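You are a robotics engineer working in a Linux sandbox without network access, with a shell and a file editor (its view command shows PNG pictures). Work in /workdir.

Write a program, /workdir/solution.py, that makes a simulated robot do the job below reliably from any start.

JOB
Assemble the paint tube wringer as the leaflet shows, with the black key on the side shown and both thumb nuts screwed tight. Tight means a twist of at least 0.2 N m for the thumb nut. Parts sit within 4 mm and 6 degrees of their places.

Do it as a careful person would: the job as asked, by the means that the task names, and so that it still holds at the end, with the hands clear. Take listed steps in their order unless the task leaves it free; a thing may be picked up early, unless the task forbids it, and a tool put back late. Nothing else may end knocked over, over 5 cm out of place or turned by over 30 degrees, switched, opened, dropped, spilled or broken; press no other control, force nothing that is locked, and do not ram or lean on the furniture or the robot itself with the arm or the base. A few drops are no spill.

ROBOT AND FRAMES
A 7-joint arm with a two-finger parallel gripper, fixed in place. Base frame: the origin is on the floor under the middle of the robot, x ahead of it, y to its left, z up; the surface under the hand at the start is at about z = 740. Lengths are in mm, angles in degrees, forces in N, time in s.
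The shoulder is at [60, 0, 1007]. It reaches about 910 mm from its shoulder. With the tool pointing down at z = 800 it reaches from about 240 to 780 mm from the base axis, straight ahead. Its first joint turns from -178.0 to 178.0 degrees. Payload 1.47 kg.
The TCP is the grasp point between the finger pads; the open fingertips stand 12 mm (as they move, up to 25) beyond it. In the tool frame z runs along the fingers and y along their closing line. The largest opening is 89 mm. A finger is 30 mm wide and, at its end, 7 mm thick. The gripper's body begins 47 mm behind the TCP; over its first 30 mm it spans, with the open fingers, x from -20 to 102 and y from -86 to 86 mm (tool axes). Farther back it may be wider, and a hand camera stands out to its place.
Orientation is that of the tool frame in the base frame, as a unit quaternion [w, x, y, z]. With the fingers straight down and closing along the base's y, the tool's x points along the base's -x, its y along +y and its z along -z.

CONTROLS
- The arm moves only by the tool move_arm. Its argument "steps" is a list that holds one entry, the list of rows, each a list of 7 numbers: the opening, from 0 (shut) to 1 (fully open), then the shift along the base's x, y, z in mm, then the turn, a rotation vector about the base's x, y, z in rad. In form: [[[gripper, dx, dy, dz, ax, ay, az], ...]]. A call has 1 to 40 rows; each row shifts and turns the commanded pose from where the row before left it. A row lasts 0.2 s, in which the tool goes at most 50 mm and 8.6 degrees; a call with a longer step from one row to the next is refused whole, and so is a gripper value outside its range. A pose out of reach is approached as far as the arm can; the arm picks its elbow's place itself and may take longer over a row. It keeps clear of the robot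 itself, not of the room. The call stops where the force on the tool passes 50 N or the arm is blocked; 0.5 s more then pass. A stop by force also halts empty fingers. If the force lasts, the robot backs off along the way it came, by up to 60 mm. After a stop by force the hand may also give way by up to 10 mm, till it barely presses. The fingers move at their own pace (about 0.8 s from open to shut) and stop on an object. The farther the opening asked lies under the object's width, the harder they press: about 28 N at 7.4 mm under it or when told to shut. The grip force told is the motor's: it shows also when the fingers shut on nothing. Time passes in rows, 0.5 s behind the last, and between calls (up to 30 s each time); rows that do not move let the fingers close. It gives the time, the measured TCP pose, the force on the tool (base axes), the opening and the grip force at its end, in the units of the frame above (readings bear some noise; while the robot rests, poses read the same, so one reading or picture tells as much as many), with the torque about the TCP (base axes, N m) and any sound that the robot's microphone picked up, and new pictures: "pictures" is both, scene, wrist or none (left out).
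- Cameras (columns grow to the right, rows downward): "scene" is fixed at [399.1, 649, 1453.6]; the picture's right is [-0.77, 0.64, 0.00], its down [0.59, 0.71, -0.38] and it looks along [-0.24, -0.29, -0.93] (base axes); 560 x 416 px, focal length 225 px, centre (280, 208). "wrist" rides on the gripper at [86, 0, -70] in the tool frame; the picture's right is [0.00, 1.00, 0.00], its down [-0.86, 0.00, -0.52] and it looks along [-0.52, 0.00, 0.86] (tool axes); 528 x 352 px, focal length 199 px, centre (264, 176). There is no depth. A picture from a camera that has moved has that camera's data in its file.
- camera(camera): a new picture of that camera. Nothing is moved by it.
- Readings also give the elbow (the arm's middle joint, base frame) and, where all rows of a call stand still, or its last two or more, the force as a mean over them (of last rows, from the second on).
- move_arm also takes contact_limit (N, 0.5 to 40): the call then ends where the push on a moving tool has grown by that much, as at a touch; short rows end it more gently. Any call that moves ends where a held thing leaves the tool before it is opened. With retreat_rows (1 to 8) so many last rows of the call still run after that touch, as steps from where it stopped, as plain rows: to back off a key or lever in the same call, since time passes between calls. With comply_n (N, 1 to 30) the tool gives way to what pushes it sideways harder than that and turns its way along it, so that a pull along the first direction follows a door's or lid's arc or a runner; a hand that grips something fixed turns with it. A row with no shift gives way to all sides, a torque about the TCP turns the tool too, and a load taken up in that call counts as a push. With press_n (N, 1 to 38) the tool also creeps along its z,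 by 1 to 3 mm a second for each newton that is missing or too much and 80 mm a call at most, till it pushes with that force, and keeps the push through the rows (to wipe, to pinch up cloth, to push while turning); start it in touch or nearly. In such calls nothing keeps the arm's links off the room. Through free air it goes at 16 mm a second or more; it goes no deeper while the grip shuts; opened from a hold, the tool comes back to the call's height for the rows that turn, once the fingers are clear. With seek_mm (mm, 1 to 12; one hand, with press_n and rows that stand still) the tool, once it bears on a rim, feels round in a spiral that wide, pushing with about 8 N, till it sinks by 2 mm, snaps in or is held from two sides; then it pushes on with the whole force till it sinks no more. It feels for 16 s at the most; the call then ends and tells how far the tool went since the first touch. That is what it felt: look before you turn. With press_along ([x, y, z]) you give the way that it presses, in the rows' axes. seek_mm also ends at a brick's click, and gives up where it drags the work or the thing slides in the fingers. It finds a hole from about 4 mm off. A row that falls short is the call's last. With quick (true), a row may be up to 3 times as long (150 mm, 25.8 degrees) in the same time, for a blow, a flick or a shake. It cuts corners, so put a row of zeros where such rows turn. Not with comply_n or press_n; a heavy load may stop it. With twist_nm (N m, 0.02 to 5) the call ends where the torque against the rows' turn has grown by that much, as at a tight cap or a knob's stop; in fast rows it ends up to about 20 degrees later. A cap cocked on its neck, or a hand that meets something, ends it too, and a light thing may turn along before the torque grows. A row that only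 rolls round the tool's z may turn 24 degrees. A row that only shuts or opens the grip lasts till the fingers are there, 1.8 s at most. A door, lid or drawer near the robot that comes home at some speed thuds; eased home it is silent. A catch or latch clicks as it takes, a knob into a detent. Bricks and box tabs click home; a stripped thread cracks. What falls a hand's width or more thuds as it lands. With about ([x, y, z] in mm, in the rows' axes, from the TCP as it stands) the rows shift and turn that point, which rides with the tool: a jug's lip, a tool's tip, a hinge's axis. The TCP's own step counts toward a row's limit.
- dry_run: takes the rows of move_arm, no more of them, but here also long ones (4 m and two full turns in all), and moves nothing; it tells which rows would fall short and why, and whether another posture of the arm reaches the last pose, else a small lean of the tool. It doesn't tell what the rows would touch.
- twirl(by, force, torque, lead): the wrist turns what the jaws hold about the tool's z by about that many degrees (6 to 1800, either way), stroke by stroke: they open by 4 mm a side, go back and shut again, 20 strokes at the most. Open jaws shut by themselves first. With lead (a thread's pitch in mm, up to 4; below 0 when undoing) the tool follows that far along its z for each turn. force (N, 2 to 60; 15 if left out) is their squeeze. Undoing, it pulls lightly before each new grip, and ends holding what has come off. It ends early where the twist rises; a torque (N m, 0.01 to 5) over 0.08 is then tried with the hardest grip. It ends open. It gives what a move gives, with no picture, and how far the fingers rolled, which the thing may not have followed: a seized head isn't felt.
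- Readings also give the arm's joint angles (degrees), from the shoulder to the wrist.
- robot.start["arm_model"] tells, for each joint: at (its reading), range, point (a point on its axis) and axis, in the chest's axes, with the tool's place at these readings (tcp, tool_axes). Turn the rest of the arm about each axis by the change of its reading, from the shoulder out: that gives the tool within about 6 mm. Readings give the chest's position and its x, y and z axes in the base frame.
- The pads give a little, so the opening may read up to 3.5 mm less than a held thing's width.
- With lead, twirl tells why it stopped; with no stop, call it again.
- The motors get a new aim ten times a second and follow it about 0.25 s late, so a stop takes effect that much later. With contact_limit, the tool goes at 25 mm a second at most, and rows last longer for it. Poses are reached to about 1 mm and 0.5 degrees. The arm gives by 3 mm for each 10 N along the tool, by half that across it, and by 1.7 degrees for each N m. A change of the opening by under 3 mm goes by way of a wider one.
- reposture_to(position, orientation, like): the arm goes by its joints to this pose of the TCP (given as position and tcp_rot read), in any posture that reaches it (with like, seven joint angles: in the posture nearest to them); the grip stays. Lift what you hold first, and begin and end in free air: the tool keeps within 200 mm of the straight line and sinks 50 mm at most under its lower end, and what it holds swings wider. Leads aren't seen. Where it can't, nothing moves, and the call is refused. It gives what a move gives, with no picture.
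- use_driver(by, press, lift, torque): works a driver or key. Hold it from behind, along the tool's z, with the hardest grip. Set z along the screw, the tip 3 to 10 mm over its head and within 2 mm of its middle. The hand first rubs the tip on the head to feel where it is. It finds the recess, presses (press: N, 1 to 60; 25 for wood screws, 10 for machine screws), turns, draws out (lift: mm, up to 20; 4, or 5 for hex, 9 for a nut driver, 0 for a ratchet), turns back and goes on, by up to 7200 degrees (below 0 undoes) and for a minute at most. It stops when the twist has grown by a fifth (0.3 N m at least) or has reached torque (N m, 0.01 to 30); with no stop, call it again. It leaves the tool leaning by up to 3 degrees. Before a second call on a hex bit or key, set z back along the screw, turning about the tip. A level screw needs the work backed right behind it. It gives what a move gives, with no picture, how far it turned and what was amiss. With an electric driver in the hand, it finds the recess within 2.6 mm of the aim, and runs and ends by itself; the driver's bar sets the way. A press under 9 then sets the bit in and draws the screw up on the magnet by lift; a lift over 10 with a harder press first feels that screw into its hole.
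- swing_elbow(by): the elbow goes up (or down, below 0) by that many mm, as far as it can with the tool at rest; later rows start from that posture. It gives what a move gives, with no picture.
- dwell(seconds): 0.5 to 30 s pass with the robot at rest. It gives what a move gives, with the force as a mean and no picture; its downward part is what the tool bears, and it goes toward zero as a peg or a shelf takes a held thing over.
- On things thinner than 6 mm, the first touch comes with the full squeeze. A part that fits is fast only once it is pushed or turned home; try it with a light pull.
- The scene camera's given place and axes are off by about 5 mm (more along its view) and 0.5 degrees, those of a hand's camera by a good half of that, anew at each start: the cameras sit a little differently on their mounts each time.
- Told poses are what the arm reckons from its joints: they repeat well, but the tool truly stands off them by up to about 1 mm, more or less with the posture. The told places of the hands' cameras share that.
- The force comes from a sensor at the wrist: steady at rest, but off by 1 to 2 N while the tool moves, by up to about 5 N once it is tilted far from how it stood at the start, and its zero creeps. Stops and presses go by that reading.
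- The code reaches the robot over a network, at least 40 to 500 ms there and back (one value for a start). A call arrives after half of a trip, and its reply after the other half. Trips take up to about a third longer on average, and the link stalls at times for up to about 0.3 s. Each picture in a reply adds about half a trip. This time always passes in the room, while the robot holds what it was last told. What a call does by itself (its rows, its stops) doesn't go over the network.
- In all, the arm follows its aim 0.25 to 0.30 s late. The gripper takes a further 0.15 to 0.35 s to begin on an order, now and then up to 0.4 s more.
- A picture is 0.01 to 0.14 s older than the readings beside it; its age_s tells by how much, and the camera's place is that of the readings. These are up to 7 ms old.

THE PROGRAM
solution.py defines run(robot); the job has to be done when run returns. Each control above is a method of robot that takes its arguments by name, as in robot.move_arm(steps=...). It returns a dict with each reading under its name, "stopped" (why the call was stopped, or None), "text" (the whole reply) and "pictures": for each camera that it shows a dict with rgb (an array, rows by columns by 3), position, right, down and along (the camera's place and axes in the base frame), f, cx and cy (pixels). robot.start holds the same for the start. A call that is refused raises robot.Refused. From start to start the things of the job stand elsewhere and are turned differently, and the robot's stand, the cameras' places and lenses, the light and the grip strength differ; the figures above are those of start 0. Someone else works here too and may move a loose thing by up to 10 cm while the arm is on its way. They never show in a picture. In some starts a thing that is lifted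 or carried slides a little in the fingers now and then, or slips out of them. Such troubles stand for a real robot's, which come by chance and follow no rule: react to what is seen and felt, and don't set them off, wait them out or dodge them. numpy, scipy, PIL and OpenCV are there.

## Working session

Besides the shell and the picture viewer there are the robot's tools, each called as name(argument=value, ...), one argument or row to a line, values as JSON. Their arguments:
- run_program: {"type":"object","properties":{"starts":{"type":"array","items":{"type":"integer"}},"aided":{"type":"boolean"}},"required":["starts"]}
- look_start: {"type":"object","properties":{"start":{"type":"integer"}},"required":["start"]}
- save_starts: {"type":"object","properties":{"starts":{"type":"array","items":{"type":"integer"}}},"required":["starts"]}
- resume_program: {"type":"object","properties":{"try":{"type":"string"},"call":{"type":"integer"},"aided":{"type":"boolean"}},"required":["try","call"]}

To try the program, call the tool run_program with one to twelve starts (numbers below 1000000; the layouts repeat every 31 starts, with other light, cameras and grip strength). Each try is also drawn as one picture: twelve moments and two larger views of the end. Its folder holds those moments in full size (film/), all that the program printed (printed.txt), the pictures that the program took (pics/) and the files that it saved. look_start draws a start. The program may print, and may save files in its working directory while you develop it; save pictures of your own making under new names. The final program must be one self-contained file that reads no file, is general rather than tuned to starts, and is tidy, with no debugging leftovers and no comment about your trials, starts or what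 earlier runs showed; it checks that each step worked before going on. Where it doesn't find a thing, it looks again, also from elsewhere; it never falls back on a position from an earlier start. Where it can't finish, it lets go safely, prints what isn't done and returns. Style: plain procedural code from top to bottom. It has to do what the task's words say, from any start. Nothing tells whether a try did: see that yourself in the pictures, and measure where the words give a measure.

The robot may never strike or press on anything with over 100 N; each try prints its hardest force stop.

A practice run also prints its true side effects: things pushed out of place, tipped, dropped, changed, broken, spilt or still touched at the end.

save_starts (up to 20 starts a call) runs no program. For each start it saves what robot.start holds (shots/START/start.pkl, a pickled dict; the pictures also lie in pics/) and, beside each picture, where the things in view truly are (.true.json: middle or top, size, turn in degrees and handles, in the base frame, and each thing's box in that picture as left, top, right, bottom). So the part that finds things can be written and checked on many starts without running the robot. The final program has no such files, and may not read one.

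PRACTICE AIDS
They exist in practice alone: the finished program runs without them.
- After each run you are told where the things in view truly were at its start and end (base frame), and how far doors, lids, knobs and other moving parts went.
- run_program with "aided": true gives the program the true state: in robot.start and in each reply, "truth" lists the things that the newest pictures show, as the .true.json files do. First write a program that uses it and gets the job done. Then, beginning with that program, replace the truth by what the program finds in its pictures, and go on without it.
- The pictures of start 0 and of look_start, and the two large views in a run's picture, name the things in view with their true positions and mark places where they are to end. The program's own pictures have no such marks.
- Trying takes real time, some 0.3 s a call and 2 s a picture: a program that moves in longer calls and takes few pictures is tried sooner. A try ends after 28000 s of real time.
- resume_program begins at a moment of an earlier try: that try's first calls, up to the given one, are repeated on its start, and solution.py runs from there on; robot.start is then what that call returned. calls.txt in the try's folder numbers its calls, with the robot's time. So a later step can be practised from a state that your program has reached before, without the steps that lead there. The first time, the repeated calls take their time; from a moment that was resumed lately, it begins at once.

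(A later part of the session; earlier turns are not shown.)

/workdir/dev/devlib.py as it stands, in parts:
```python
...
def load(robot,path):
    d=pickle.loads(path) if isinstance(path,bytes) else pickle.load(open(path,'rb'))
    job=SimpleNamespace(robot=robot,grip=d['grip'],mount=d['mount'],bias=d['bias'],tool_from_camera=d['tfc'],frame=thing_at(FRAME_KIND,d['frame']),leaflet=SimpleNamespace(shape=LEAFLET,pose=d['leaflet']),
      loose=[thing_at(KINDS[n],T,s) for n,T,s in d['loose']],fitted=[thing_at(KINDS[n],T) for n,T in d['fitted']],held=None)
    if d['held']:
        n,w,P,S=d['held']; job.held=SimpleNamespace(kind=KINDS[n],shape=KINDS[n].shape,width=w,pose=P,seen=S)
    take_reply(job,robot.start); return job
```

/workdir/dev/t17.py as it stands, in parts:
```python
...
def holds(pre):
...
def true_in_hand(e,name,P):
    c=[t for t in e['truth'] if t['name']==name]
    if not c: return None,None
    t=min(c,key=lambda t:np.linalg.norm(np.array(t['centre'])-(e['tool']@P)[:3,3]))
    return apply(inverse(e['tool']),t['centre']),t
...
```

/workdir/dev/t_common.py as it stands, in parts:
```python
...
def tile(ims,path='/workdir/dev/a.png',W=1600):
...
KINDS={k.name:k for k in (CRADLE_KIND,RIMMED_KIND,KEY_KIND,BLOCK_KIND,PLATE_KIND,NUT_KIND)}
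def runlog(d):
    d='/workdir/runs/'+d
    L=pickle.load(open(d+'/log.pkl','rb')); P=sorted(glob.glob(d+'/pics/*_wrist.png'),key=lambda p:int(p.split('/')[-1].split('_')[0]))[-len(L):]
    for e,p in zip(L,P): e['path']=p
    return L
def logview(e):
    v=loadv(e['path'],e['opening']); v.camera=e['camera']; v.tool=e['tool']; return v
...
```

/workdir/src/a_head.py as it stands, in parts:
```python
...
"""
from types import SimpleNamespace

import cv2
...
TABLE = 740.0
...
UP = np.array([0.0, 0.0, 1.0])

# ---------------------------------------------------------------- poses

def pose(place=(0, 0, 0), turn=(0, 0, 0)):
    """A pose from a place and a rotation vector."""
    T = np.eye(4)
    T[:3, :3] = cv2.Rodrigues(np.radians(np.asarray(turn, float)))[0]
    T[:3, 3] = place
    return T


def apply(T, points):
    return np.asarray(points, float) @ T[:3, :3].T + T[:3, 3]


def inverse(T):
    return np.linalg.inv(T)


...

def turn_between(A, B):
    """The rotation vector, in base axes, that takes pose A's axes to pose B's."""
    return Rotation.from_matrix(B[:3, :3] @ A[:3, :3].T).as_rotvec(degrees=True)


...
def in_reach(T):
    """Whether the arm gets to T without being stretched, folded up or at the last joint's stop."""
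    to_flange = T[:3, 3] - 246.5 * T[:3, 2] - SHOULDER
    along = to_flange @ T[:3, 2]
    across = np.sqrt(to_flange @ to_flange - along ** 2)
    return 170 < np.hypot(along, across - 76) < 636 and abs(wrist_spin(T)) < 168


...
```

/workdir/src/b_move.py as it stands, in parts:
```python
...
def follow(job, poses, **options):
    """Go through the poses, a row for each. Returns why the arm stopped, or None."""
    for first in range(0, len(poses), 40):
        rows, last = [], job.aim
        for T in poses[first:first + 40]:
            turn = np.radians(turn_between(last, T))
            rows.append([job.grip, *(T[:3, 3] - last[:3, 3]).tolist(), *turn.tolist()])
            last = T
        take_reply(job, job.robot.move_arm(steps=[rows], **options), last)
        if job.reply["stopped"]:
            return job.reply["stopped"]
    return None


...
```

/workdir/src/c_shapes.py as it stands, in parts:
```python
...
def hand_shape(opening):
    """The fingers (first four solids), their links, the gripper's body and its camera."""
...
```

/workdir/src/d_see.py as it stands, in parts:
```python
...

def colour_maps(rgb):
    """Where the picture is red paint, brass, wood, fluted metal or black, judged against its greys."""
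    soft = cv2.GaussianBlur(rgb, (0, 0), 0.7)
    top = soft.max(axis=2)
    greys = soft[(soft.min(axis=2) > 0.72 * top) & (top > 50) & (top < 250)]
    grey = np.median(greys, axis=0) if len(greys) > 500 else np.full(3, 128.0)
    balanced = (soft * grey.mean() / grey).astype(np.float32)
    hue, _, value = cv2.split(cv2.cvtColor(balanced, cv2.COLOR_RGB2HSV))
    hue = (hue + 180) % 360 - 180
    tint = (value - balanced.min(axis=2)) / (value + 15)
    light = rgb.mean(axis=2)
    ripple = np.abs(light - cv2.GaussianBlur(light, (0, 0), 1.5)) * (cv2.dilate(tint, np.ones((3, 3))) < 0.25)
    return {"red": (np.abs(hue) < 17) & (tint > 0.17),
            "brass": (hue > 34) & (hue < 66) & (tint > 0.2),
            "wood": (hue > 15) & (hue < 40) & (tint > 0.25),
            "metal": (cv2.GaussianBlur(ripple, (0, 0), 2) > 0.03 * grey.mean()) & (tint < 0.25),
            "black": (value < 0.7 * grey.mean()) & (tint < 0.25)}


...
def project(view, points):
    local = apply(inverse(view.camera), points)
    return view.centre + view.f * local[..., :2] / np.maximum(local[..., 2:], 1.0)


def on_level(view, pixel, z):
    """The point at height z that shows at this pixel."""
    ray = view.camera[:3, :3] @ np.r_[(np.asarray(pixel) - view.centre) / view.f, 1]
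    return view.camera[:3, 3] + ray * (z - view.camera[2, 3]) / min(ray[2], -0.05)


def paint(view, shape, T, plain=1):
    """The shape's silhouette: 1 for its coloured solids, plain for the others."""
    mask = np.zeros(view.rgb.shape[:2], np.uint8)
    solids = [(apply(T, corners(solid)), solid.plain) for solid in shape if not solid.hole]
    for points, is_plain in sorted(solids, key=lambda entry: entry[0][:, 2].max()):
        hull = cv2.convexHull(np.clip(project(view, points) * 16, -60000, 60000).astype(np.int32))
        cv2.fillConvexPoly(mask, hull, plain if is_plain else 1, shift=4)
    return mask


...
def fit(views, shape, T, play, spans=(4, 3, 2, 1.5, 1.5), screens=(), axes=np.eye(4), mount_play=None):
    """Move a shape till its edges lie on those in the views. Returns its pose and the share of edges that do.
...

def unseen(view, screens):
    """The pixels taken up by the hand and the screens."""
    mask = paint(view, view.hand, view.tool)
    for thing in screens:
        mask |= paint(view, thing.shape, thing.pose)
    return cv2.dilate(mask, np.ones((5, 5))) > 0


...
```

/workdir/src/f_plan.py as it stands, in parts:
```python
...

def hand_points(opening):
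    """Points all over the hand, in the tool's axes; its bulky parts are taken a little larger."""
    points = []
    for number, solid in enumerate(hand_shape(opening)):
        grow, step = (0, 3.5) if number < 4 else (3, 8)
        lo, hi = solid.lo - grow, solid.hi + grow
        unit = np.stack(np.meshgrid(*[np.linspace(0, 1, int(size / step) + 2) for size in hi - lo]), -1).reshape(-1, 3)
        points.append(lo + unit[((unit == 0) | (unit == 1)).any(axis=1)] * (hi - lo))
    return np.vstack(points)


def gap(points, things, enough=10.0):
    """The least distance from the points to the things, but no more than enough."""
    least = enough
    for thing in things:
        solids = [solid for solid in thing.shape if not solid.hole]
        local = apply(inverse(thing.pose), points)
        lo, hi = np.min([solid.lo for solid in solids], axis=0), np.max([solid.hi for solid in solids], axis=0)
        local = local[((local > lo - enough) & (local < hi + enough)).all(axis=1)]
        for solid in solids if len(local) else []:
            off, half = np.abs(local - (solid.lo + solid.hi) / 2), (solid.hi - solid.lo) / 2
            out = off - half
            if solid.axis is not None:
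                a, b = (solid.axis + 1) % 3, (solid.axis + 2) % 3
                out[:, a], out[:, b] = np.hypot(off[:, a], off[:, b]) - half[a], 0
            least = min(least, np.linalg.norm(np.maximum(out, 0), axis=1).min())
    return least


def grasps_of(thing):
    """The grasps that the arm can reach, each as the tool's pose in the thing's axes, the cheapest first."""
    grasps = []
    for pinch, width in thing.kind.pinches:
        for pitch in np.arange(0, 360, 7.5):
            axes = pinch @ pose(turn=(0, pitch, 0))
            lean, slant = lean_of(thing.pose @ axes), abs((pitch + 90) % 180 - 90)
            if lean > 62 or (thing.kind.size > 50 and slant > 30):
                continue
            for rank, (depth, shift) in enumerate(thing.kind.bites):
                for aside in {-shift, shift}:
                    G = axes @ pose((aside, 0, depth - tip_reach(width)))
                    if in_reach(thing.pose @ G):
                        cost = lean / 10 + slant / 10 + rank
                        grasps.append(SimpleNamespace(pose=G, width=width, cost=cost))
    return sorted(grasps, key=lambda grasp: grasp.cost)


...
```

```bash
cd /workdir && cat > dev/t19.py <<'E'
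exec(open('/workdir/dev/t_common.py').read())
L=runlog('020_start11')
for i,e in enumerate(L[-14:]): print(len(L)-14+i,e['tag'],e['t'],e['path'][-20:],[ (t['centre'],t['yaw'],t['tilt']) for t in e['truth'] if t['name']=='bridge plate'])
ims=[logview(e).rgb.astype(np.uint8) for e in L if e['t']>400][:3]
print(sorted(glob.glob('/workdir/runs/018_start6/pics/*wrist.png'))[-5:])
tile(ims)
E
python3 dev/t19.py; tail -12 runs/018_start6/printed.txt | cut -c1-200;  tail -12 runs/020_start11/printed.txt | cut -c1-200
```

```text
41 insert 311.6 1/pics/151_wrist.png [([600.0, 479.0, 752.0], -136.0, 0)]
42 insert 319.5 1/pics/158_wrist.png [([600.0, 479.0, 752.0], -136.0, 0)]
43 insert 324.5 1/pics/162_wrist.png [([600.0, 479.0, 752.0], -136.0, 0)]
44 insert 332.6 1/pics/170_wrist.png [([600.0, 479.0, 752.0], -136.0, 0)]
45 insert 340.5 1/pics/177_wrist.png [([600.0, 479.0, 752.0], -136.0, 0)]
46 sits 356.7 1/pics/188_wrist.png [([600.0, 479.0, 752.0], -136.0, 0)]
47 sits 361.9 1/pics/190_wrist.png [([600.0, 479.0, 752.0], -136.0, 0)]
48 inspect 365.7 1/pics/193_wrist.png [([600.0, 479.0, 752.0], -136.0, 0)]
49 inspect 374.3 1/pics/195_wrist.png [([600.0, 479.0, 752.0], -136.0, 0)]
50 pick 383.1 1/pics/198_wrist.png [([600.0, 479.0, 752.0], -136.0, 0)]
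51 pick 392.8 1/pics/205_wrist.png [([601.0, 479.0, 752.0], -136.0, 0)]
52 pick 396.1 1/pics/207_wrist.png [([597.0, 475.0, 799.0], -136.0, 0)]
53 inspect 408.0 1/pics/213_wrist.png [([534.0, 491.0, 756.0], -131.0, 9)]
54 inspect 416.6 1/pics/215_wrist.png [([534.0, 491.0, 756.0], -131.0, 9)]
['/workdir/runs/018_start6/pics/363_wrist.png', '/workdir/runs/018_start6/pics/365_wrist.png', '/workdir/runs/018_start6/pics/373_wrist.png', '/workdir/runs/018_start6/pics/375_wrist.png', '/workdir/runs/018_start6/pics/377_wrist.png']
   == thumb nut 831.9 [28.7, 51.3, -22.5, 68.8, 19.4, 63.6, 5.4]
   stock thu 0.56 (-46 51 7);
   grasp True 4.17 0.0 0.0 0
   pre None 0.34 [ 0.53 -0.47  0.01 -0.    0.    0.  ]
   multi 0.59 [-0.3   0.09  0.19 -0.    0.02 -0.  ] [699.78 170.75 747.24] 0.0 TRUE [-2.8  0.2  1.8] {'yaw': -48.0, 'tilt': 15}
   down stopped in row 9: the force on the tool changed by as much a [ 0.36  0.05  8.14  0.02 -0.23 -0.3 ] [-0.6, 0.2, 0.5]
Stopped: the thumb nut could not be put in. Not done: second thumb nut.



                                                                                                                                                                                                        
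END fitted 6 t 872.8 real 1141 cpu 126
   grasp True 2.46 7.45 7.5 0
   pre None 0.76 [-1.15 -0.45 -0.2  -0.01 -0.    0.21]
   multi 0.79 [ 0.25 -0.09  0.09 -0.01 -0.01  0.02] [599.2  477.95 739.58] 43.94 TRUE [0.8 1.  0.4] {'yaw': -136.0, 'tilt': 0}
   shut 14.1 27.8 0.71 [-0.47 -0.38 -0.23 -0.13 -0.17  0.22] TRUE [ 2.3 -0.1 -0.1] {'tilt': 0}
   in hand 14.1 0.71 [-0.03  0.06 -0.03 -0.    0.02 -0.05] TRUE [ 1.7  0.5 -0.2] {'tilt': 0}
   LOST 0.0 stopped in row 15: the held thing left the tool; the command [ 54.06  24.7  180.53] 400.0
   == bridge plate 403.0 [40.6, 44.5, 14.9, 55.0, -5.7, 78.2, -52.1]
   stock thu 0.89 (29 104 7 t0); thu 0.83 (129 -56 7 t0); bri 0.51 (104 28 0 t0);
Stopped: the bridge plate lies where the hand cannot take it. Not done: bridge plate, first thumb nut, second thumb nut.
saved end 416.6
                                                                                                                                                                                                        
END fitted 4 t 416.6 real 538 cpu 75
```

View /workdir/dev/a.png

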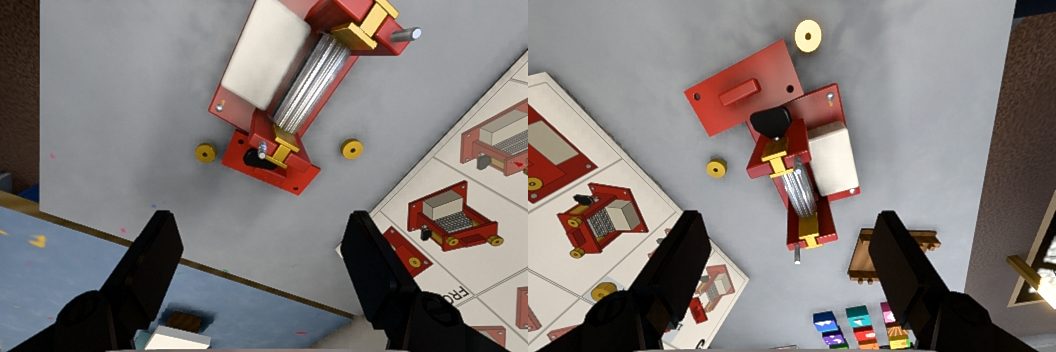

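```bash
cd /workdir && sed -n '/saved s3/,/saved s4/p' runs/020_start11/printed.txt | cut -c1-190; echo; sed -n '/saved s2/,$p' runs/020_start12/printed.txt | cut -c1-190 | head -40; cat dev/t17.py
```

```text
saved s3 268.3
   == bearing block 268.3 [50.4, 38.9, 0.9, 69.7, -0.6, 71.2, -49.7]
   stock thu 0.88 (129 -55 7 t0); bea 0.79 (240 -165 16 t0); cra 0.25 (122 -313 -0 t0);
   grasp True 0.08 0.01 0.0 0
   pre None 0.88 [-0.21  0.   -0.   -0.    0.01  0.04]
   multi 0.93 [ 0.14 -0.02  0.1  -0.03  0.03 -0.  ] [492.99 259.24 756.56] 78.62 TRUE [ 0.   0.8 -0.6] {'yaw': 79.0, 'tilt': 0}
   shut 21.1 27.6 0.87 [-0.41 -0.02 -0.51  0.23  0.22  0.16] TRUE [ 1.5 -0.5 -0.4] {'tilt': 0}
   in hand 21.1 0.82 [-1.31  0.06  1.77  0.02  1.77 -0.  ] TRUE [ 1.5 -0.9  0.2] {'tilt': 0}
   SLID TRUE [ 2.8 -1.  -1.6] {'tilt': 0}
   in hand 21.1 0.71 [ 0.74 -0.01 -0.87  0.01 -0.2  -0.03] TRUE [ 2.9 -0.7 -1.9] {'tilt': 2}
   frame 0.75 [ 0.16  0.    0.1  -0.02  0.02  0.02]
   lowered [0 0] stopped in row 4: the force on the tool changed by as much a [-0.17 -0.23 30.91] [-0.6, -1.3, -0.1]
   in hand 21.1 0.7 [ 0.65 -0.01 -0.77  0.05 -0.07 -0.03] TRUE [ 2.5 -0.2 -1.9] {'tilt': 2}
   frame 0.72 [ 0.04 -0.19  0.09  0.01  0.01  0.02]
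   lowered [1.2 0. ] stopped in row 5: the force on the tool changed by as much a [ 0.2  -0.31 30.34] [-0.9, -1.0, -0.5]
   in hand 20.8 0.73 [ 0.43 -0.03 -0.7   0.04 -0.53 -0.03] TRUE [ 2.8 -0.1 -2.4] {'tilt': 2}
   frame 0.72 [-0.01 -0.24  0.09 -0.    0.02 -0.  ]
   lowered [0.6  1.04] stopped in row 5: the force on the tool changed by as much a [-0.44  0.64 31.53] [-0.7, -1.5, 0.1]
   in hand 20.8 0.73 [ 0.64  0.   -0.78  0.02 -0.09 -0.03] TRUE [ 2.8 -0.2 -2. ] {'tilt': 2}
   frame 0.75 [ 0.13 -0.31  0.14  0.    0.01  0.03]
   lowered [-0.6   1.04] stopped in row 5: the force on the tool changed by as much a [-0.83 -1.07 32.24] [-0.5, -1.5, -0.9]
   in hand 20.8 0.78 [ 1.02 -0.1   1.48 -0.01 -0.52  0.04] TRUE [3.2 0.2 0.7] {'tilt': 2}
   frame 0.76 [-0.02 -0.08  0.25 -0.    0.01  0.03]
   lowered [-1.2  0. ] stopped in row 4: the force on the tool changed by as much a [-0.78 -2.15 28.41] [0.4, 0.0, -2.0]
   in hand 20.8 0.78 [ 1.16 -0.06  1.41 -0.04 -0.35  0.04] TRUE [ 2.5 -0.1  0.3] {'tilt': 2}
   frame 0.75 [-0.02  0.06  0.09 -0.02  0.01  0.  ]
   lowered [-0.6  -1.04] None [ 0.08 -2.18  1.01] [-3.9, -5.2, 5.2]
   sits 0.89 [-0.42 -0.36  0.99 -0.04 -0.11 -0.49] TRUE [0.1 0.7 0.5] {'yaw': 135.0, 'tilt': 0}
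saved s4 361.9

saved s2 202.9
   == bearing block 202.9 [56.6, 19.1, -11.2, 100.9, 4.4, 60.4, 46.9]
   stock thu 0.81 (-8 -104 7 t0); bea 0.76 (-27 -160 16 t0);
   grasp True 0.23 0.0 0.0 0
   pre None 0.84 [ 0.03 -0.15  0.01 -0.01  0.01  0.44]
   multi 0.91 [-0.01  0.06  0.01 -0.05  0.02  0.2 ] [307.64 310.83 756.5 ] 48.45 TRUE [ 0.4  0.2 -0.5] {'yaw': -132.0, 'tilt': 0}
   shut 20.9 28.2 0.85 [-0.05 -0.22  0.79  0.01 -0.11  0.41] TRUE [ 0.1  0.7 -0.5] {'tilt': 0}
   in hand 20.9 0.79 [ 0.56 -0.02 -0.35  0.01  0.55  0.02] TRUE [0.2 0.7 0.1] {'tilt': 0}
   in hand 20.9 0.72 [-0.64 -0.08  0.84 -0.05  1.52  0.02] TRUE [1.4 0.8 0.7] {'tilt': 0}
   frame 0.75 [-0.05  0.11  0.35 -0.    0.01  0.01]
   lowered [0 0] None [0.68 0.06 0.33] [-2.4, -1.2, 4.3]
   sits 0.88 [ 0.99  0.02  0.83 -0.15 -0.11 -0.9 ] TRUE [2.  0.  0.5] {'yaw': 135.0, 'tilt': 0}
saved s3 254.5
   == bearing block 254.5 [76.8, 24.0, -41.0, 100.1, 17.4, 62.6, 38.6]
   stock bri 0.89 (213 92 -0 t0); thu 0.83 (18 102 7 t0); bea 0.72 (107 69 16 t0);
   grasp True 8.13 7.5 7.5 0
   pre None 0.0 [-1.52  7.04 -0.03  0.    0.01  0.33]
   == bearing block 273.9 [53.3, 49.6, -22.1, 68.3, 12.2, 70.3, -47.6]
   stock bri 0.87 (213 92 -0 t0); thu 0.83 (18 102 7 t0); bea 0.73 (107 69 17 t0);
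   grasp True 7.39 7.51 7.5 0
   pre None 0.0 [-1.36  7.86 -0.06 -0.    0.01  0.3 ]
   == bearing block 297.7 [53.1, 49.5, -21.9, 68.4, 12.5, 70.1, -46.7]
   stock bri 0.87 (213 92 -0 t0); thu 0.81 (19 102 7 t0); bea 0.75 (107 69 16 t0);
   grasp True 8.12 7.5 7.5 0
   pre None 0.0 [-1.61  7.71 -0.06 -0.    0.   -0.81]
   == bearing block 322.1 [52.8, 49.8, -21.4, 67.8, 11.8, 70.5, -47.3]
   stock bri 0.90 (213 92 -0 t0); thu 0.84 (18 102 7 t0); bea 0.74 (107 69 16 t0);
   grasp True 7.57 7.5 7.5 0
   pre None 0.0 [-1.62  7.63 -0.06 -0.    0.   -0.12]
   == bearing block 346.4 [52.3, 49.3, -20.3, 68.3, 10.9, 70.2, -46.2]
   stock bri 0.88 (213 92 -0 t0); thu 0.84 (19 102 7 t0); bea 0.74 (107 70 16 t0);
   grasp True 7.39 7.5 7.5 0
   pre None 0.0 [-1.99  6.88 -0.06  0.    0.01  0.33]
   == bearing block 370.0 [50.6, 49.1, -17.8, 67.8, 9.0, 70.5, -44.8]
   stock bri 0.89 (213 92 -0 t0); thu 0.82 (18 102 7 t0); bea 0.77 (107 69 16 t0);
   grasp True 6.63 15.0 15.0 0
   pre None 0.0 [-1.69  7.84 -0.05 -0.   -0.   -3.13]
   == bearing block 393.6 [50.5, 60.0, -19.1, 48.8, 6.7, 84.2, -41.2]
   stock bri 0.88 (213 92 -0 t0); thu 0.84 (19 102 7 t0); bea 0.76 (107 69 17 t0);
   grasp True 7.44 7.5 7.5 0
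exec(open('/workdir/dev/t_common.py').read())
import os
def holds(pre):
  for d in sorted(glob.glob(f'/workdir/runs/{pre}_start*')):
    if not os.path.exists(d+'/log.pkl'): continue
    n=d.split('/')[-1]; L=runlog(n); cur=None
    for i,e in enumerate(L):
        if e['held'] is None:
            if cur: yield n,cur
            cur=None; continue
        if cur is None: cur=[L[i-1]]; P=e['held'][1]; name=e['held'][0]
        cur.append(e)
def true_in_hand(e,name,P):
    c=[t for t in e['truth'] if t['name']==name]
    if not c: return None,None
    t=min(c,key=lambda t:np.linalg.norm(np.array(t['centre'])-(e['tool']@P)[:3,3]))
    return apply(inverse(e['tool']),t['centre']),t
if __name__=='__main__':
  for n,cur in holds(sys.argv[1]):
    name,P,_=cur[1]['held']; p0,t0=true_in_hand(cur[0],name,P); out=[];big=False
    for e in cur[1:]:
        p,t=true_in_hand(e,name,P)
        if p is None or p0 is None: continue
        out.append(f"{np.round(p-p0,1)} t{t['tilt']}"); big|=np.linalg.norm(p-p0)>1.7 or abs(t['tilt']-t0['tilt'])>1
    if big: print(n[4:],name[:7],'lean %.0f'%lean_of(cur[0]['tool']),'t%d'%t0['tilt'],' | '.join(out[:4]))
```

```bash
cd /workdir && python3 - <<'E'
import pickle,numpy as np
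S=set()
for s in range(31):
    d=pickle.load(open(f'shots/{s}/start.pkl','rb'))
    S.add((tuple(np.round(d['chest position'])),tuple(np.round(d['position'],-1)),round(d['pictures']['wrist']['f'])))
print(len(S)); print(sorted(S)[:40]); print(d.keys())
E
```

```text
31
[((np.float64(0.0), np.float64(-0.0), np.float64(1007.0)), (np.float64(-60.0), np.float64(440.0), np.float64(1090.0)), 199), ((np.float64(-0.0), np.float64(0.0), np.float64(1007.0)), (np.float64(-20.0), np.float64(430.0), np.float64(1120.0)), 199), ((np.float64(0.0), np.float64(0.0), np.float64(1007.0)), (np.float64(-0.0), np.float64(380.0), np.float64(1040.0)), 199), ((np.float64(0.0), np.float64(-0.0), np.float64(1007.0)), (np.float64(10.0), np.float64(460.0), np.float64(1100.0)), 199), ((np.float64(-0.0), np.float64(0.0), np.float64(1007.0)), (np.float64(100.0), np.float64(450.0), np.float64(1130.0)), 199), ((np.float64(0.0), np.float64(-0.0), np.float64(1007.0)), (np.float64(100.0), np.float64(470.0), np.float64(1100.0)), 199), ((np.float64(0.0), np.float64(0.0), np.float64(1007.0)), (np.float64(100.0), np.float64(480.0), np.float64(1120.0)), 199), ((np.float64(-0.0), np.float64(-0.0), np.float64(1007.0)), (np.float64(110.0), np.float64(520.0), np.float64(1030.0)), 199), ((np.float64(0.0), np.float64(-0.0), np.float64(1007.0)), (np.float64(120.0), np.float64(480.0), np.float64(1050.0)), 199), ((np.float64(0.0), np.float64(0.0), np.float64(1007.0)), (np.float64(150.0), np.float64(410.0), np.float64(1140.0)), 199), ((np.float64(0.0), np.float64(-0.0), np.float64(1007.0)), (np.float64(220.0), np.float64(310.0), np.float64(1120.0)), 199), ((np.float64(0.0), np.float64(0.0), np.float64(1007.0)), (np.float64(270.0), np.float64(390.0), np.float64(1110.0)), 199), ((np.float64(-0.0), np.float64(-0.0), np.float64(1007.0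)), (np.float64(330.0), np.float64(130.0), np.float64(1060.0)), 199), ((np.float64(0.0), np.float64(0.0), np.float64(1007.0)), (np.float64(330.0), np.float64(140.0), np.float64(1060.0)), 199), ((np.float64(-0.0), np.float64(0.0), np.float64(1007.0)), (np.float64(340.0), np.float64(170.0), np.float64(1100.0)), 199), ((np.float64(-0.0), np.float64(-0.0), np.float64(1007.0)), (np.float64(350.0), np.float64(310.0), np.float64(1090.0)), 199), ((np.float64(0.0), np.float64(0.0), np.float64(1007.0)), (np.float64(350.0), np.float64(310.0), np.float64(1110.0)), 199), ((np.float64(0.0), np.float64(0.0), np.float64(1007.0)), (np.float64(360.0), np.float64(60.0), np.float64(1090.0)), 199), ((np.float64(0.0), np.float64(-0.0), np.float64(1007.0)), (np.float64(360.0), np.float64(160.0), np.float64(1050.0)), 199), ((np.float64(0.0), np.float64(-0.0), np.float64(1007.0)), (np.float64(370.0), np.float64(-110.0), np.float64(1080.0)), 199), ((np.float64(-0.0), np.float64(0.0), np.float64(1007.0)), (np.float64(370.0), np.float64(380.0), np.float64(1090.0)), 199), ((np.float64(0.0), np.float64(-0.0), np.float64(1007.0)), (np.float64(370.0), np.float64(380.0), np.float64(1120.0)), 199), ((np.float64(-0.0), np.float64(-0.0), np.float64(1007.0)), (np.float64(380.0), np.float64(-20.0), np.float64(1120.0)), 199), ((np.float64(0.0), np.float64(-0.0), np.float64(1007.0)), (np.float64(380.0), np.float64(170.0), np.float64(1120.0)), 199), ((np.float64(-0.0), np.float64(-0.0), np.float64(1007.0)), (np.float64(400.0), np.float64(-130.0), np.float64(1040.0)), 199), ((np.float64(0.0), np.float64(0.0), np.float64(1007.0)), (np.float64(400.0), np.float64(220.0), np.float64(1080.0)), 199), ((np.float64(0.0), np.float64(-0.0), np.float64(1007.0)), (np.float64(420.0), np.float64(200.0), np.float64(1050.0)), 199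), ((np.float64(0.0), np.float64(0.0), np.float64(1007.0)), (np.float64(440.0), np.float64(210.0), np.float64(1090.0)), 199), ((np.float64(0.0), np.float64(0.0), np.float64(1007.0)), (np.float64(450.0), np.float64(60.0), np.float64(1130.0)), 199), ((np.float64(-0.0), np.float64(0.0), np.float64(1007.0)), (np.float64(470.0), np.float64(90.0), np.float64(1050.0)), 199), ((np.float64(0.0), np.float64(-0.0), np.float64(1007.0)), (np.float64(470.0), np.float64(90.0), np.float64(1090.0)), 199)]
dict_keys(['stopped', 'text', 'time_s', 'position', 'tcp_rot', 'ft_force', 'torque', 'opening', 'finger_force', 'joint angles', 'elbow', 'chest position', 'chest axes', 'pictures', 'arm_model'])
```

```bash
cd /workdir && cat > dev/t20.py <<'E'
import sys
sys.argv=['x']; __name__='m'
exec(open('/workdir/dev/t17.py').read())
rows=[]
for n,cur in holds('020'):
    name,P,S=cur[1]['held']; p0,t0=true_in_hand(cur[0],name,P)
    if S is None or p0 is None: continue
    shape=KINDS[name].shape
    for e in cur[1:3]:
        p,t=true_in_hand(e,name,P)
        if p is None: continue
        v=logview(e)
        T,share=fit([v],shape,v.tool@S,(4,.5,4,.5,6,.5),(6,4,3,2,1.5,1.5),axes=v.tool)
        seen=inverse(v.tool)@T
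        ray=seen[:3,3]-(inverse(v.tool)@v.camera)[:3,3]; ac=np.cross(ray,(0,1,0)); ac/=np.linalg.norm(ac)
        down=-v.tool[2,:3]*[1,0,1]; down/=np.linalg.norm(down)
        sh=seen[:3,3]-S[:3,3]
        slide=(sh@ac)*(down@ac)/((down@ac)**2+.02)
        rows.append((n[4:],name[:7],e['tag'],share,slide,(p-p0)@down,np.linalg.norm(sh),turn_between(S,seen)[1],down@ac,t['tilt']-t0['tilt']))
print(len(rows))
A=np.array([r[3:] for r in rows])
for r in rows:
    if abs(r[4])>.7 or abs(r[5])>1.3 or abs(r[7])>2.5: print(*r[:3],np.array(r[3:]))
print('share min',np.sort(A[:,0])[:8])
E
python3 dev/t20.py
```

```text
124
start10 rimmed  insert [ 0.74  0.6   1.85  2.39 -0.24 -0.7   0.  ]
start10 key rol pick [ 0.72 -2.65  0.04  1.99  1.38 -0.71  1.  ]
start10 bearing insert [ 0.77 -0.22  0.22  1.54  2.95 -0.68  0.  ]
start10 thumb n pick [ 0.97  0.04 -0.29  1.27  3.43 -0.59  0.  ]
start10 thumb n insert [ 0.93 -0.05  0.15  1.32  2.73 -0.59  0.  ]
start12 key rol pick [ 0.75 -1.41  0.59  1.92  1.2  -0.7   0.  ]
start13 key rol pick [ 0.71 -0.93  0.1   3.75 -0.46 -0.7   0.  ]
start3 rimmed  insert [ 0.78  2.16  2.68  2.12  0.29 -0.69  0.  ]
start3 bearing insert [ 0.76  0.99  1.44  0.97  0.16 -0.68  0.  ]
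start3 bridge  insert [ 0.74  1.27  0.01  0.87 -0.76 -0.63  0.  ]
start7 rimmed  pick [ 0.78  2.82  3.17  2.79  0.46 -0.69  0.  ]
start7 rimmed  insert [ 0.79  2.79  3.5   3.32  0.14 -0.7   0.  ]
start8 thumb n pick [ 0.87  0.8   0.03  0.89  1.39 -0.33  0.  ]
start8 thumb n insert [ 0.84  1.21 -0.2   1.09  1.58 -0.33  0.  ]
start8 thumb n pick [ 0.92 -0.16  0.22  0.67  3.47 -0.68  0.  ]
start9 bearing insert [ 0.89 -0.84  0.51  0.26 -1.01 -0.19  0.  ]
share min [0.52 0.56 0.57 0.58 0.6  0.62 0.62 0.63]
```

```bash
cd /workdir && mkdir -p dev/old && cp -r src dev/old/src_020 && python3 - <<'E'
import re
def sub(path, old, new, count=1):
    s=open(path).read(); assert old in s, (path, old); open(path,'w').write(s.replace(old,new) if count==0 else s.replace(old,new,count))
sub('src/a_head.py','< 636 and','< 644 and')
sub('src/a_head.py','from types import SimpleNamespace\n','from itertools import combinations\nfrom types import SimpleNamespace\n')
sub('src/a_head.py','''def turn_between(A, B):''','''def level_distance(a, b):
    return np.linalg.norm(a[:2] - b[:2])


def turn_between(A, B):''')
p='src/d_see.py'
sub(p,'''        hull = cv2.convexHull(np.clip(project(view, points) * 16, -60000, 60000).astype(np.int32))
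        cv2.fillConvexPoly(mask, hull, plain if is_plain else 1, shift=4)
''','''        depth = apply(inverse(view.camera), points)[:, 2:] - NEAREST
        ahead = depth[:, 0] > 0
        if ahead.any():
            part = depth[ahead] / (depth[ahead] - depth[~ahead, None])
            cut = points[ahead] + part * (points[~ahead, None] - points[ahead])
            pixels = project(view, np.vstack([points[ahead], cut.reshape(-1, 3)]))
            cv2.fillConvexPoly(mask, cv2.convexHull((16 * pixels).astype(np.int32)), plain if is_plain else 1, shift=4)
''')
sub(p,'''def colour_maps(rgb):''','''NEAREST = 20.0


def colour_maps(rgb):''')
s=open(p).read()
s=s[:s.index('def unseen(')]+'''def screen_off(view, screens):
    """Note for each colour the pixels that tell nothing about a loose thing of that colour.

    These are the hand's and the screens', but for those that show a colour which their screen lacks.
    """
    def cover(shape, T):
        return cv2.dilate(paint(view, shape, T), np.ones((5, 5))) > 0

    hand = cover(view.hand, view.tool)
    view.blind = {colour: hand.copy() for colour in view.maps}
    for thing in screens:
        covered = cover(thing.shape, thing.pose)
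        for colour, blind in view.blind.items():
            blind |= covered if thing.kind.colour in (colour, "all") else covered & ~view.maps[colour]


def overlap(view, kind, T, slide=0):
    """How well a thing's silhouette covers its colour and nothing else, sliding it by up to so many pixels.

    Returns the best score, 0 to 1, and the place that goes with it.
    """
    mask = paint(view, kind.shape, T, plain=0)
    if cv2.countNonZero(mask) < 40:
        return 0.0, T[:3, 3]
    around = cv2.dilate(mask, np.ones((9, 9)))
    left, top, width, height = cv2.boundingRect(around)
    inside, around = (m[top:top + height, left:left + width].astype(np.float32) for m in (mask, around))
    window = np.s_[top:top + height + 2 * slide, left:left + width + 2 * slide]
    known = np.pad(~view.blind[kind.colour], slide)[window].astype(np.float32)
    coloured = known * np.pad(view.maps[kind.colour], slide)[window]
    hits = cv2.matchTemplate(coloured, inside, cv2.TM_CCORR)
    area = np.maximum(cv2.matchTemplate(known, inside, cv2.TM_CCORR), 0.75 * inside.sum())
    scores = hits / (area + cv2.matchTemplate(coloured, around, cv2.TM_CCORR) - hits)
    _, score, _, where = cv2.minMaxLoc(scores)
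    return score, on_level(view, project(view, T[:3, 3]) + where - slide, T[2, 3])


def patches(view, kind):
    """The middles, just above the table, of the patches that have a kind's colour and about its area."""
    mask = (view.maps[kind.colour] & ~view.blind[kind.colour]).astype(np.uint8)
    mask = cv2.morphologyEx(cv2.morphologyEx(mask, cv2.MORPH_OPEN, np.ones((3, 3))), cv2.MORPH_CLOSE, np.ones((3, 3)))
    _, _, stats, middles = cv2.connectedComponentsWithStats(mask)
    places = []
    for pixels, middle in zip(stats[1:, cv2.CC_STAT_AREA], middles[1:]):
        place = on_level(view, middle, TABLE + 15)
        distance = np.linalg.norm(place - view.camera[:3, 3])
        area = pixels * apply(inverse(view.camera), place)[2] ** 3 / distance / view.f ** 2
        if kind.area[0] < area < kind.area[1] and distance < 2 * (view.camera[2, 3] - TABLE):
            places.append(place)
    return places


def search(view, kind, rest, symmetry, place):
    """The best score and pose of a kind of thing that rests on the table near a place in the given way."""
    def lying(at, yaw):
        return pose((at[0], at[1], TABLE), UP * yaw) @ rest

    slide = int(0.35 * kind.size * view.f / apply(inverse(view.camera), place)[2]) + 3
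    score, yaw = 0.0, 0
    for angles in (range(0, symmetry, 12), (0, -4, 4), (0, -2, 2)):
        tries = [(*overlap(view, kind, lying(place, yaw + turn), slide), yaw + turn)
                 for turn in angles if turn == 0 or symmetry > 1]
        score, place, yaw = max(tries, key=first)
        slide = slide // 2 + 1
    return score, lying(place, yaw)


def meeting_point(views, places):
    """Where the lines of sight from each view to its place come together, and by how much they miss."""
    eyes = [view.camera[:3, 3] for view in views]
    across = [np.eye(3) - np.outer(ray, ray) / (ray @ ray) for ray in np.subtract(places, eyes)]
    point = np.linalg.lstsq(np.vstack(across), np.concatenate([A @ eye for A, eye in zip(across, eyes)]), rcond=None)[0]
    return point, max(np.linalg.norm(A @ (point - eye)) for A, eye in zip(across, eyes))


def search_askew(views, kind, place):
    """The few likeliest poses of a kind of thing that lies near a place in any way at all."""
    def tried(T, slide):
        scores, places = zip(*[overlap(view, kind, T, slide) for view in views])
        point, miss = meeting_point(views, places)
        return np.mean(scores) - miss / 100, pose(point - T[:3, 3]) @ T

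    chance = np.random.default_rng(0)
    ways = Rotation.from_quat(chance.normal(size=(300, 4))).as_rotvec(degrees=True)
    best = sorted((tried(pose(place, way), kind.size // 5 + 3) for way in ways), key=first)[-10:]
    for spread in (12, 8, 5):
        best = [max([entry] + [tried(entry[1] @ pose(turn=turn), 5) for turn in chance.normal(0, spread, (10, 3))], key=first)
                for entry in best]
    return [T for _, T in best]


'''
open(p,'w').write(s)
sub('src/a_head.py','''# ---------------------------------------------------------------- poses
''','''def first(entry):
    return entry[0]


# ---------------------------------------------------------------- poses
''')
sub('src/b_move.py','''    for first in range(0, len(poses), 40):
        rows, last = [], job.aim
        for T in poses[first:first + 40]:''','''    for start in range(0, len(poses), 40):
        rows, last = [], job.aim
        for T in poses[start:start + 40]:''')
sub(p,'key=lambda entry: entry[0][:, 2].max()','key=lambda solid: solid[0][:, 2].max()')
# move gap into shapes
s=open('src/f_plan.py').read()
g=s[s.index('def gap('):s.index('def grasps_of(')]
open('src/f_plan.py','w').write(s.replace(g,''))
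h=s[s.index('def hand_points('):s.index('def gap(')]
s=open('src/f_plan.py').read()
open('src/f_plan.py','w').write(s.replace(h,'''def hand_points(opening):
    """Points all over the hand, in the tool's axes; its bulky parts are taken a little larger."""
    shape = hand_shape(opening)
    return np.vstack([skin(shape[:4], 3.5), skin(shape[4:], 8, 3)])


'''))
open('src/c_shapes.py','a').write('''def skin(shape, step, grow=0):
    """Points all over a shape's solids, each grown by so much all round."""
    points = []
    for solid in (solid for solid in shape if not solid.hole):
        half = np.maximum((solid.hi - solid.lo) / 2 + grow, 0.1)
        unit = np.stack(np.meshgrid(*[np.linspace(-1, 1, int(2 * size / step) + 2) for size in half]), -1).reshape(-1, 3)
        unit = unit[(np.abs(unit) == 1).any(axis=1)]
        if solid.axis is not None:
            across = np.arange(3) != solid.axis
            unit[:, across] /= np.maximum(np.linalg.norm(unit[:, across], axis=1, keepdims=True), 1)
        points.append((solid.lo + solid.hi) / 2 + unit * half)
    return np.vstack(points)


'''+g)
E
tail -c 300 src/c_shapes.py | cat -A | tail -5; grep -n "def gap" -B22 src/c_shapes.py | head -12
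```

```text
                out[:, a], out[:, b] = np.hypot(off[:, a], off[:, b]) - half[a], 0$
            least = min(least, np.linalg.norm(np.maximum(out, 0), axis=1).min())$
    return least$
$
$
114-            radius = (solid.hi - solid.lo)[across[0]] / 2 + grow
115-            a, b = (way ** 2).sum(axis=1), way @ start
116-            root = np.sqrt(np.maximum(b * b - a * (start @ start - radius ** 2), 0))
117-            enter, leave = np.maximum(enter, (-b - root) / a), np.minimum(leave, (root - b) / a)
118-        hidden |= (enter < leave) & (enter < 1) & (enter > 0)
119-    return hidden
120-
121-
122-def skin(shape, step, grow=0):
123-    """Points all over a shape's solids, each grown by so much all round."""
124-    points = []
125-    for solid in (solid for solid in shape if not solid.hole):
```

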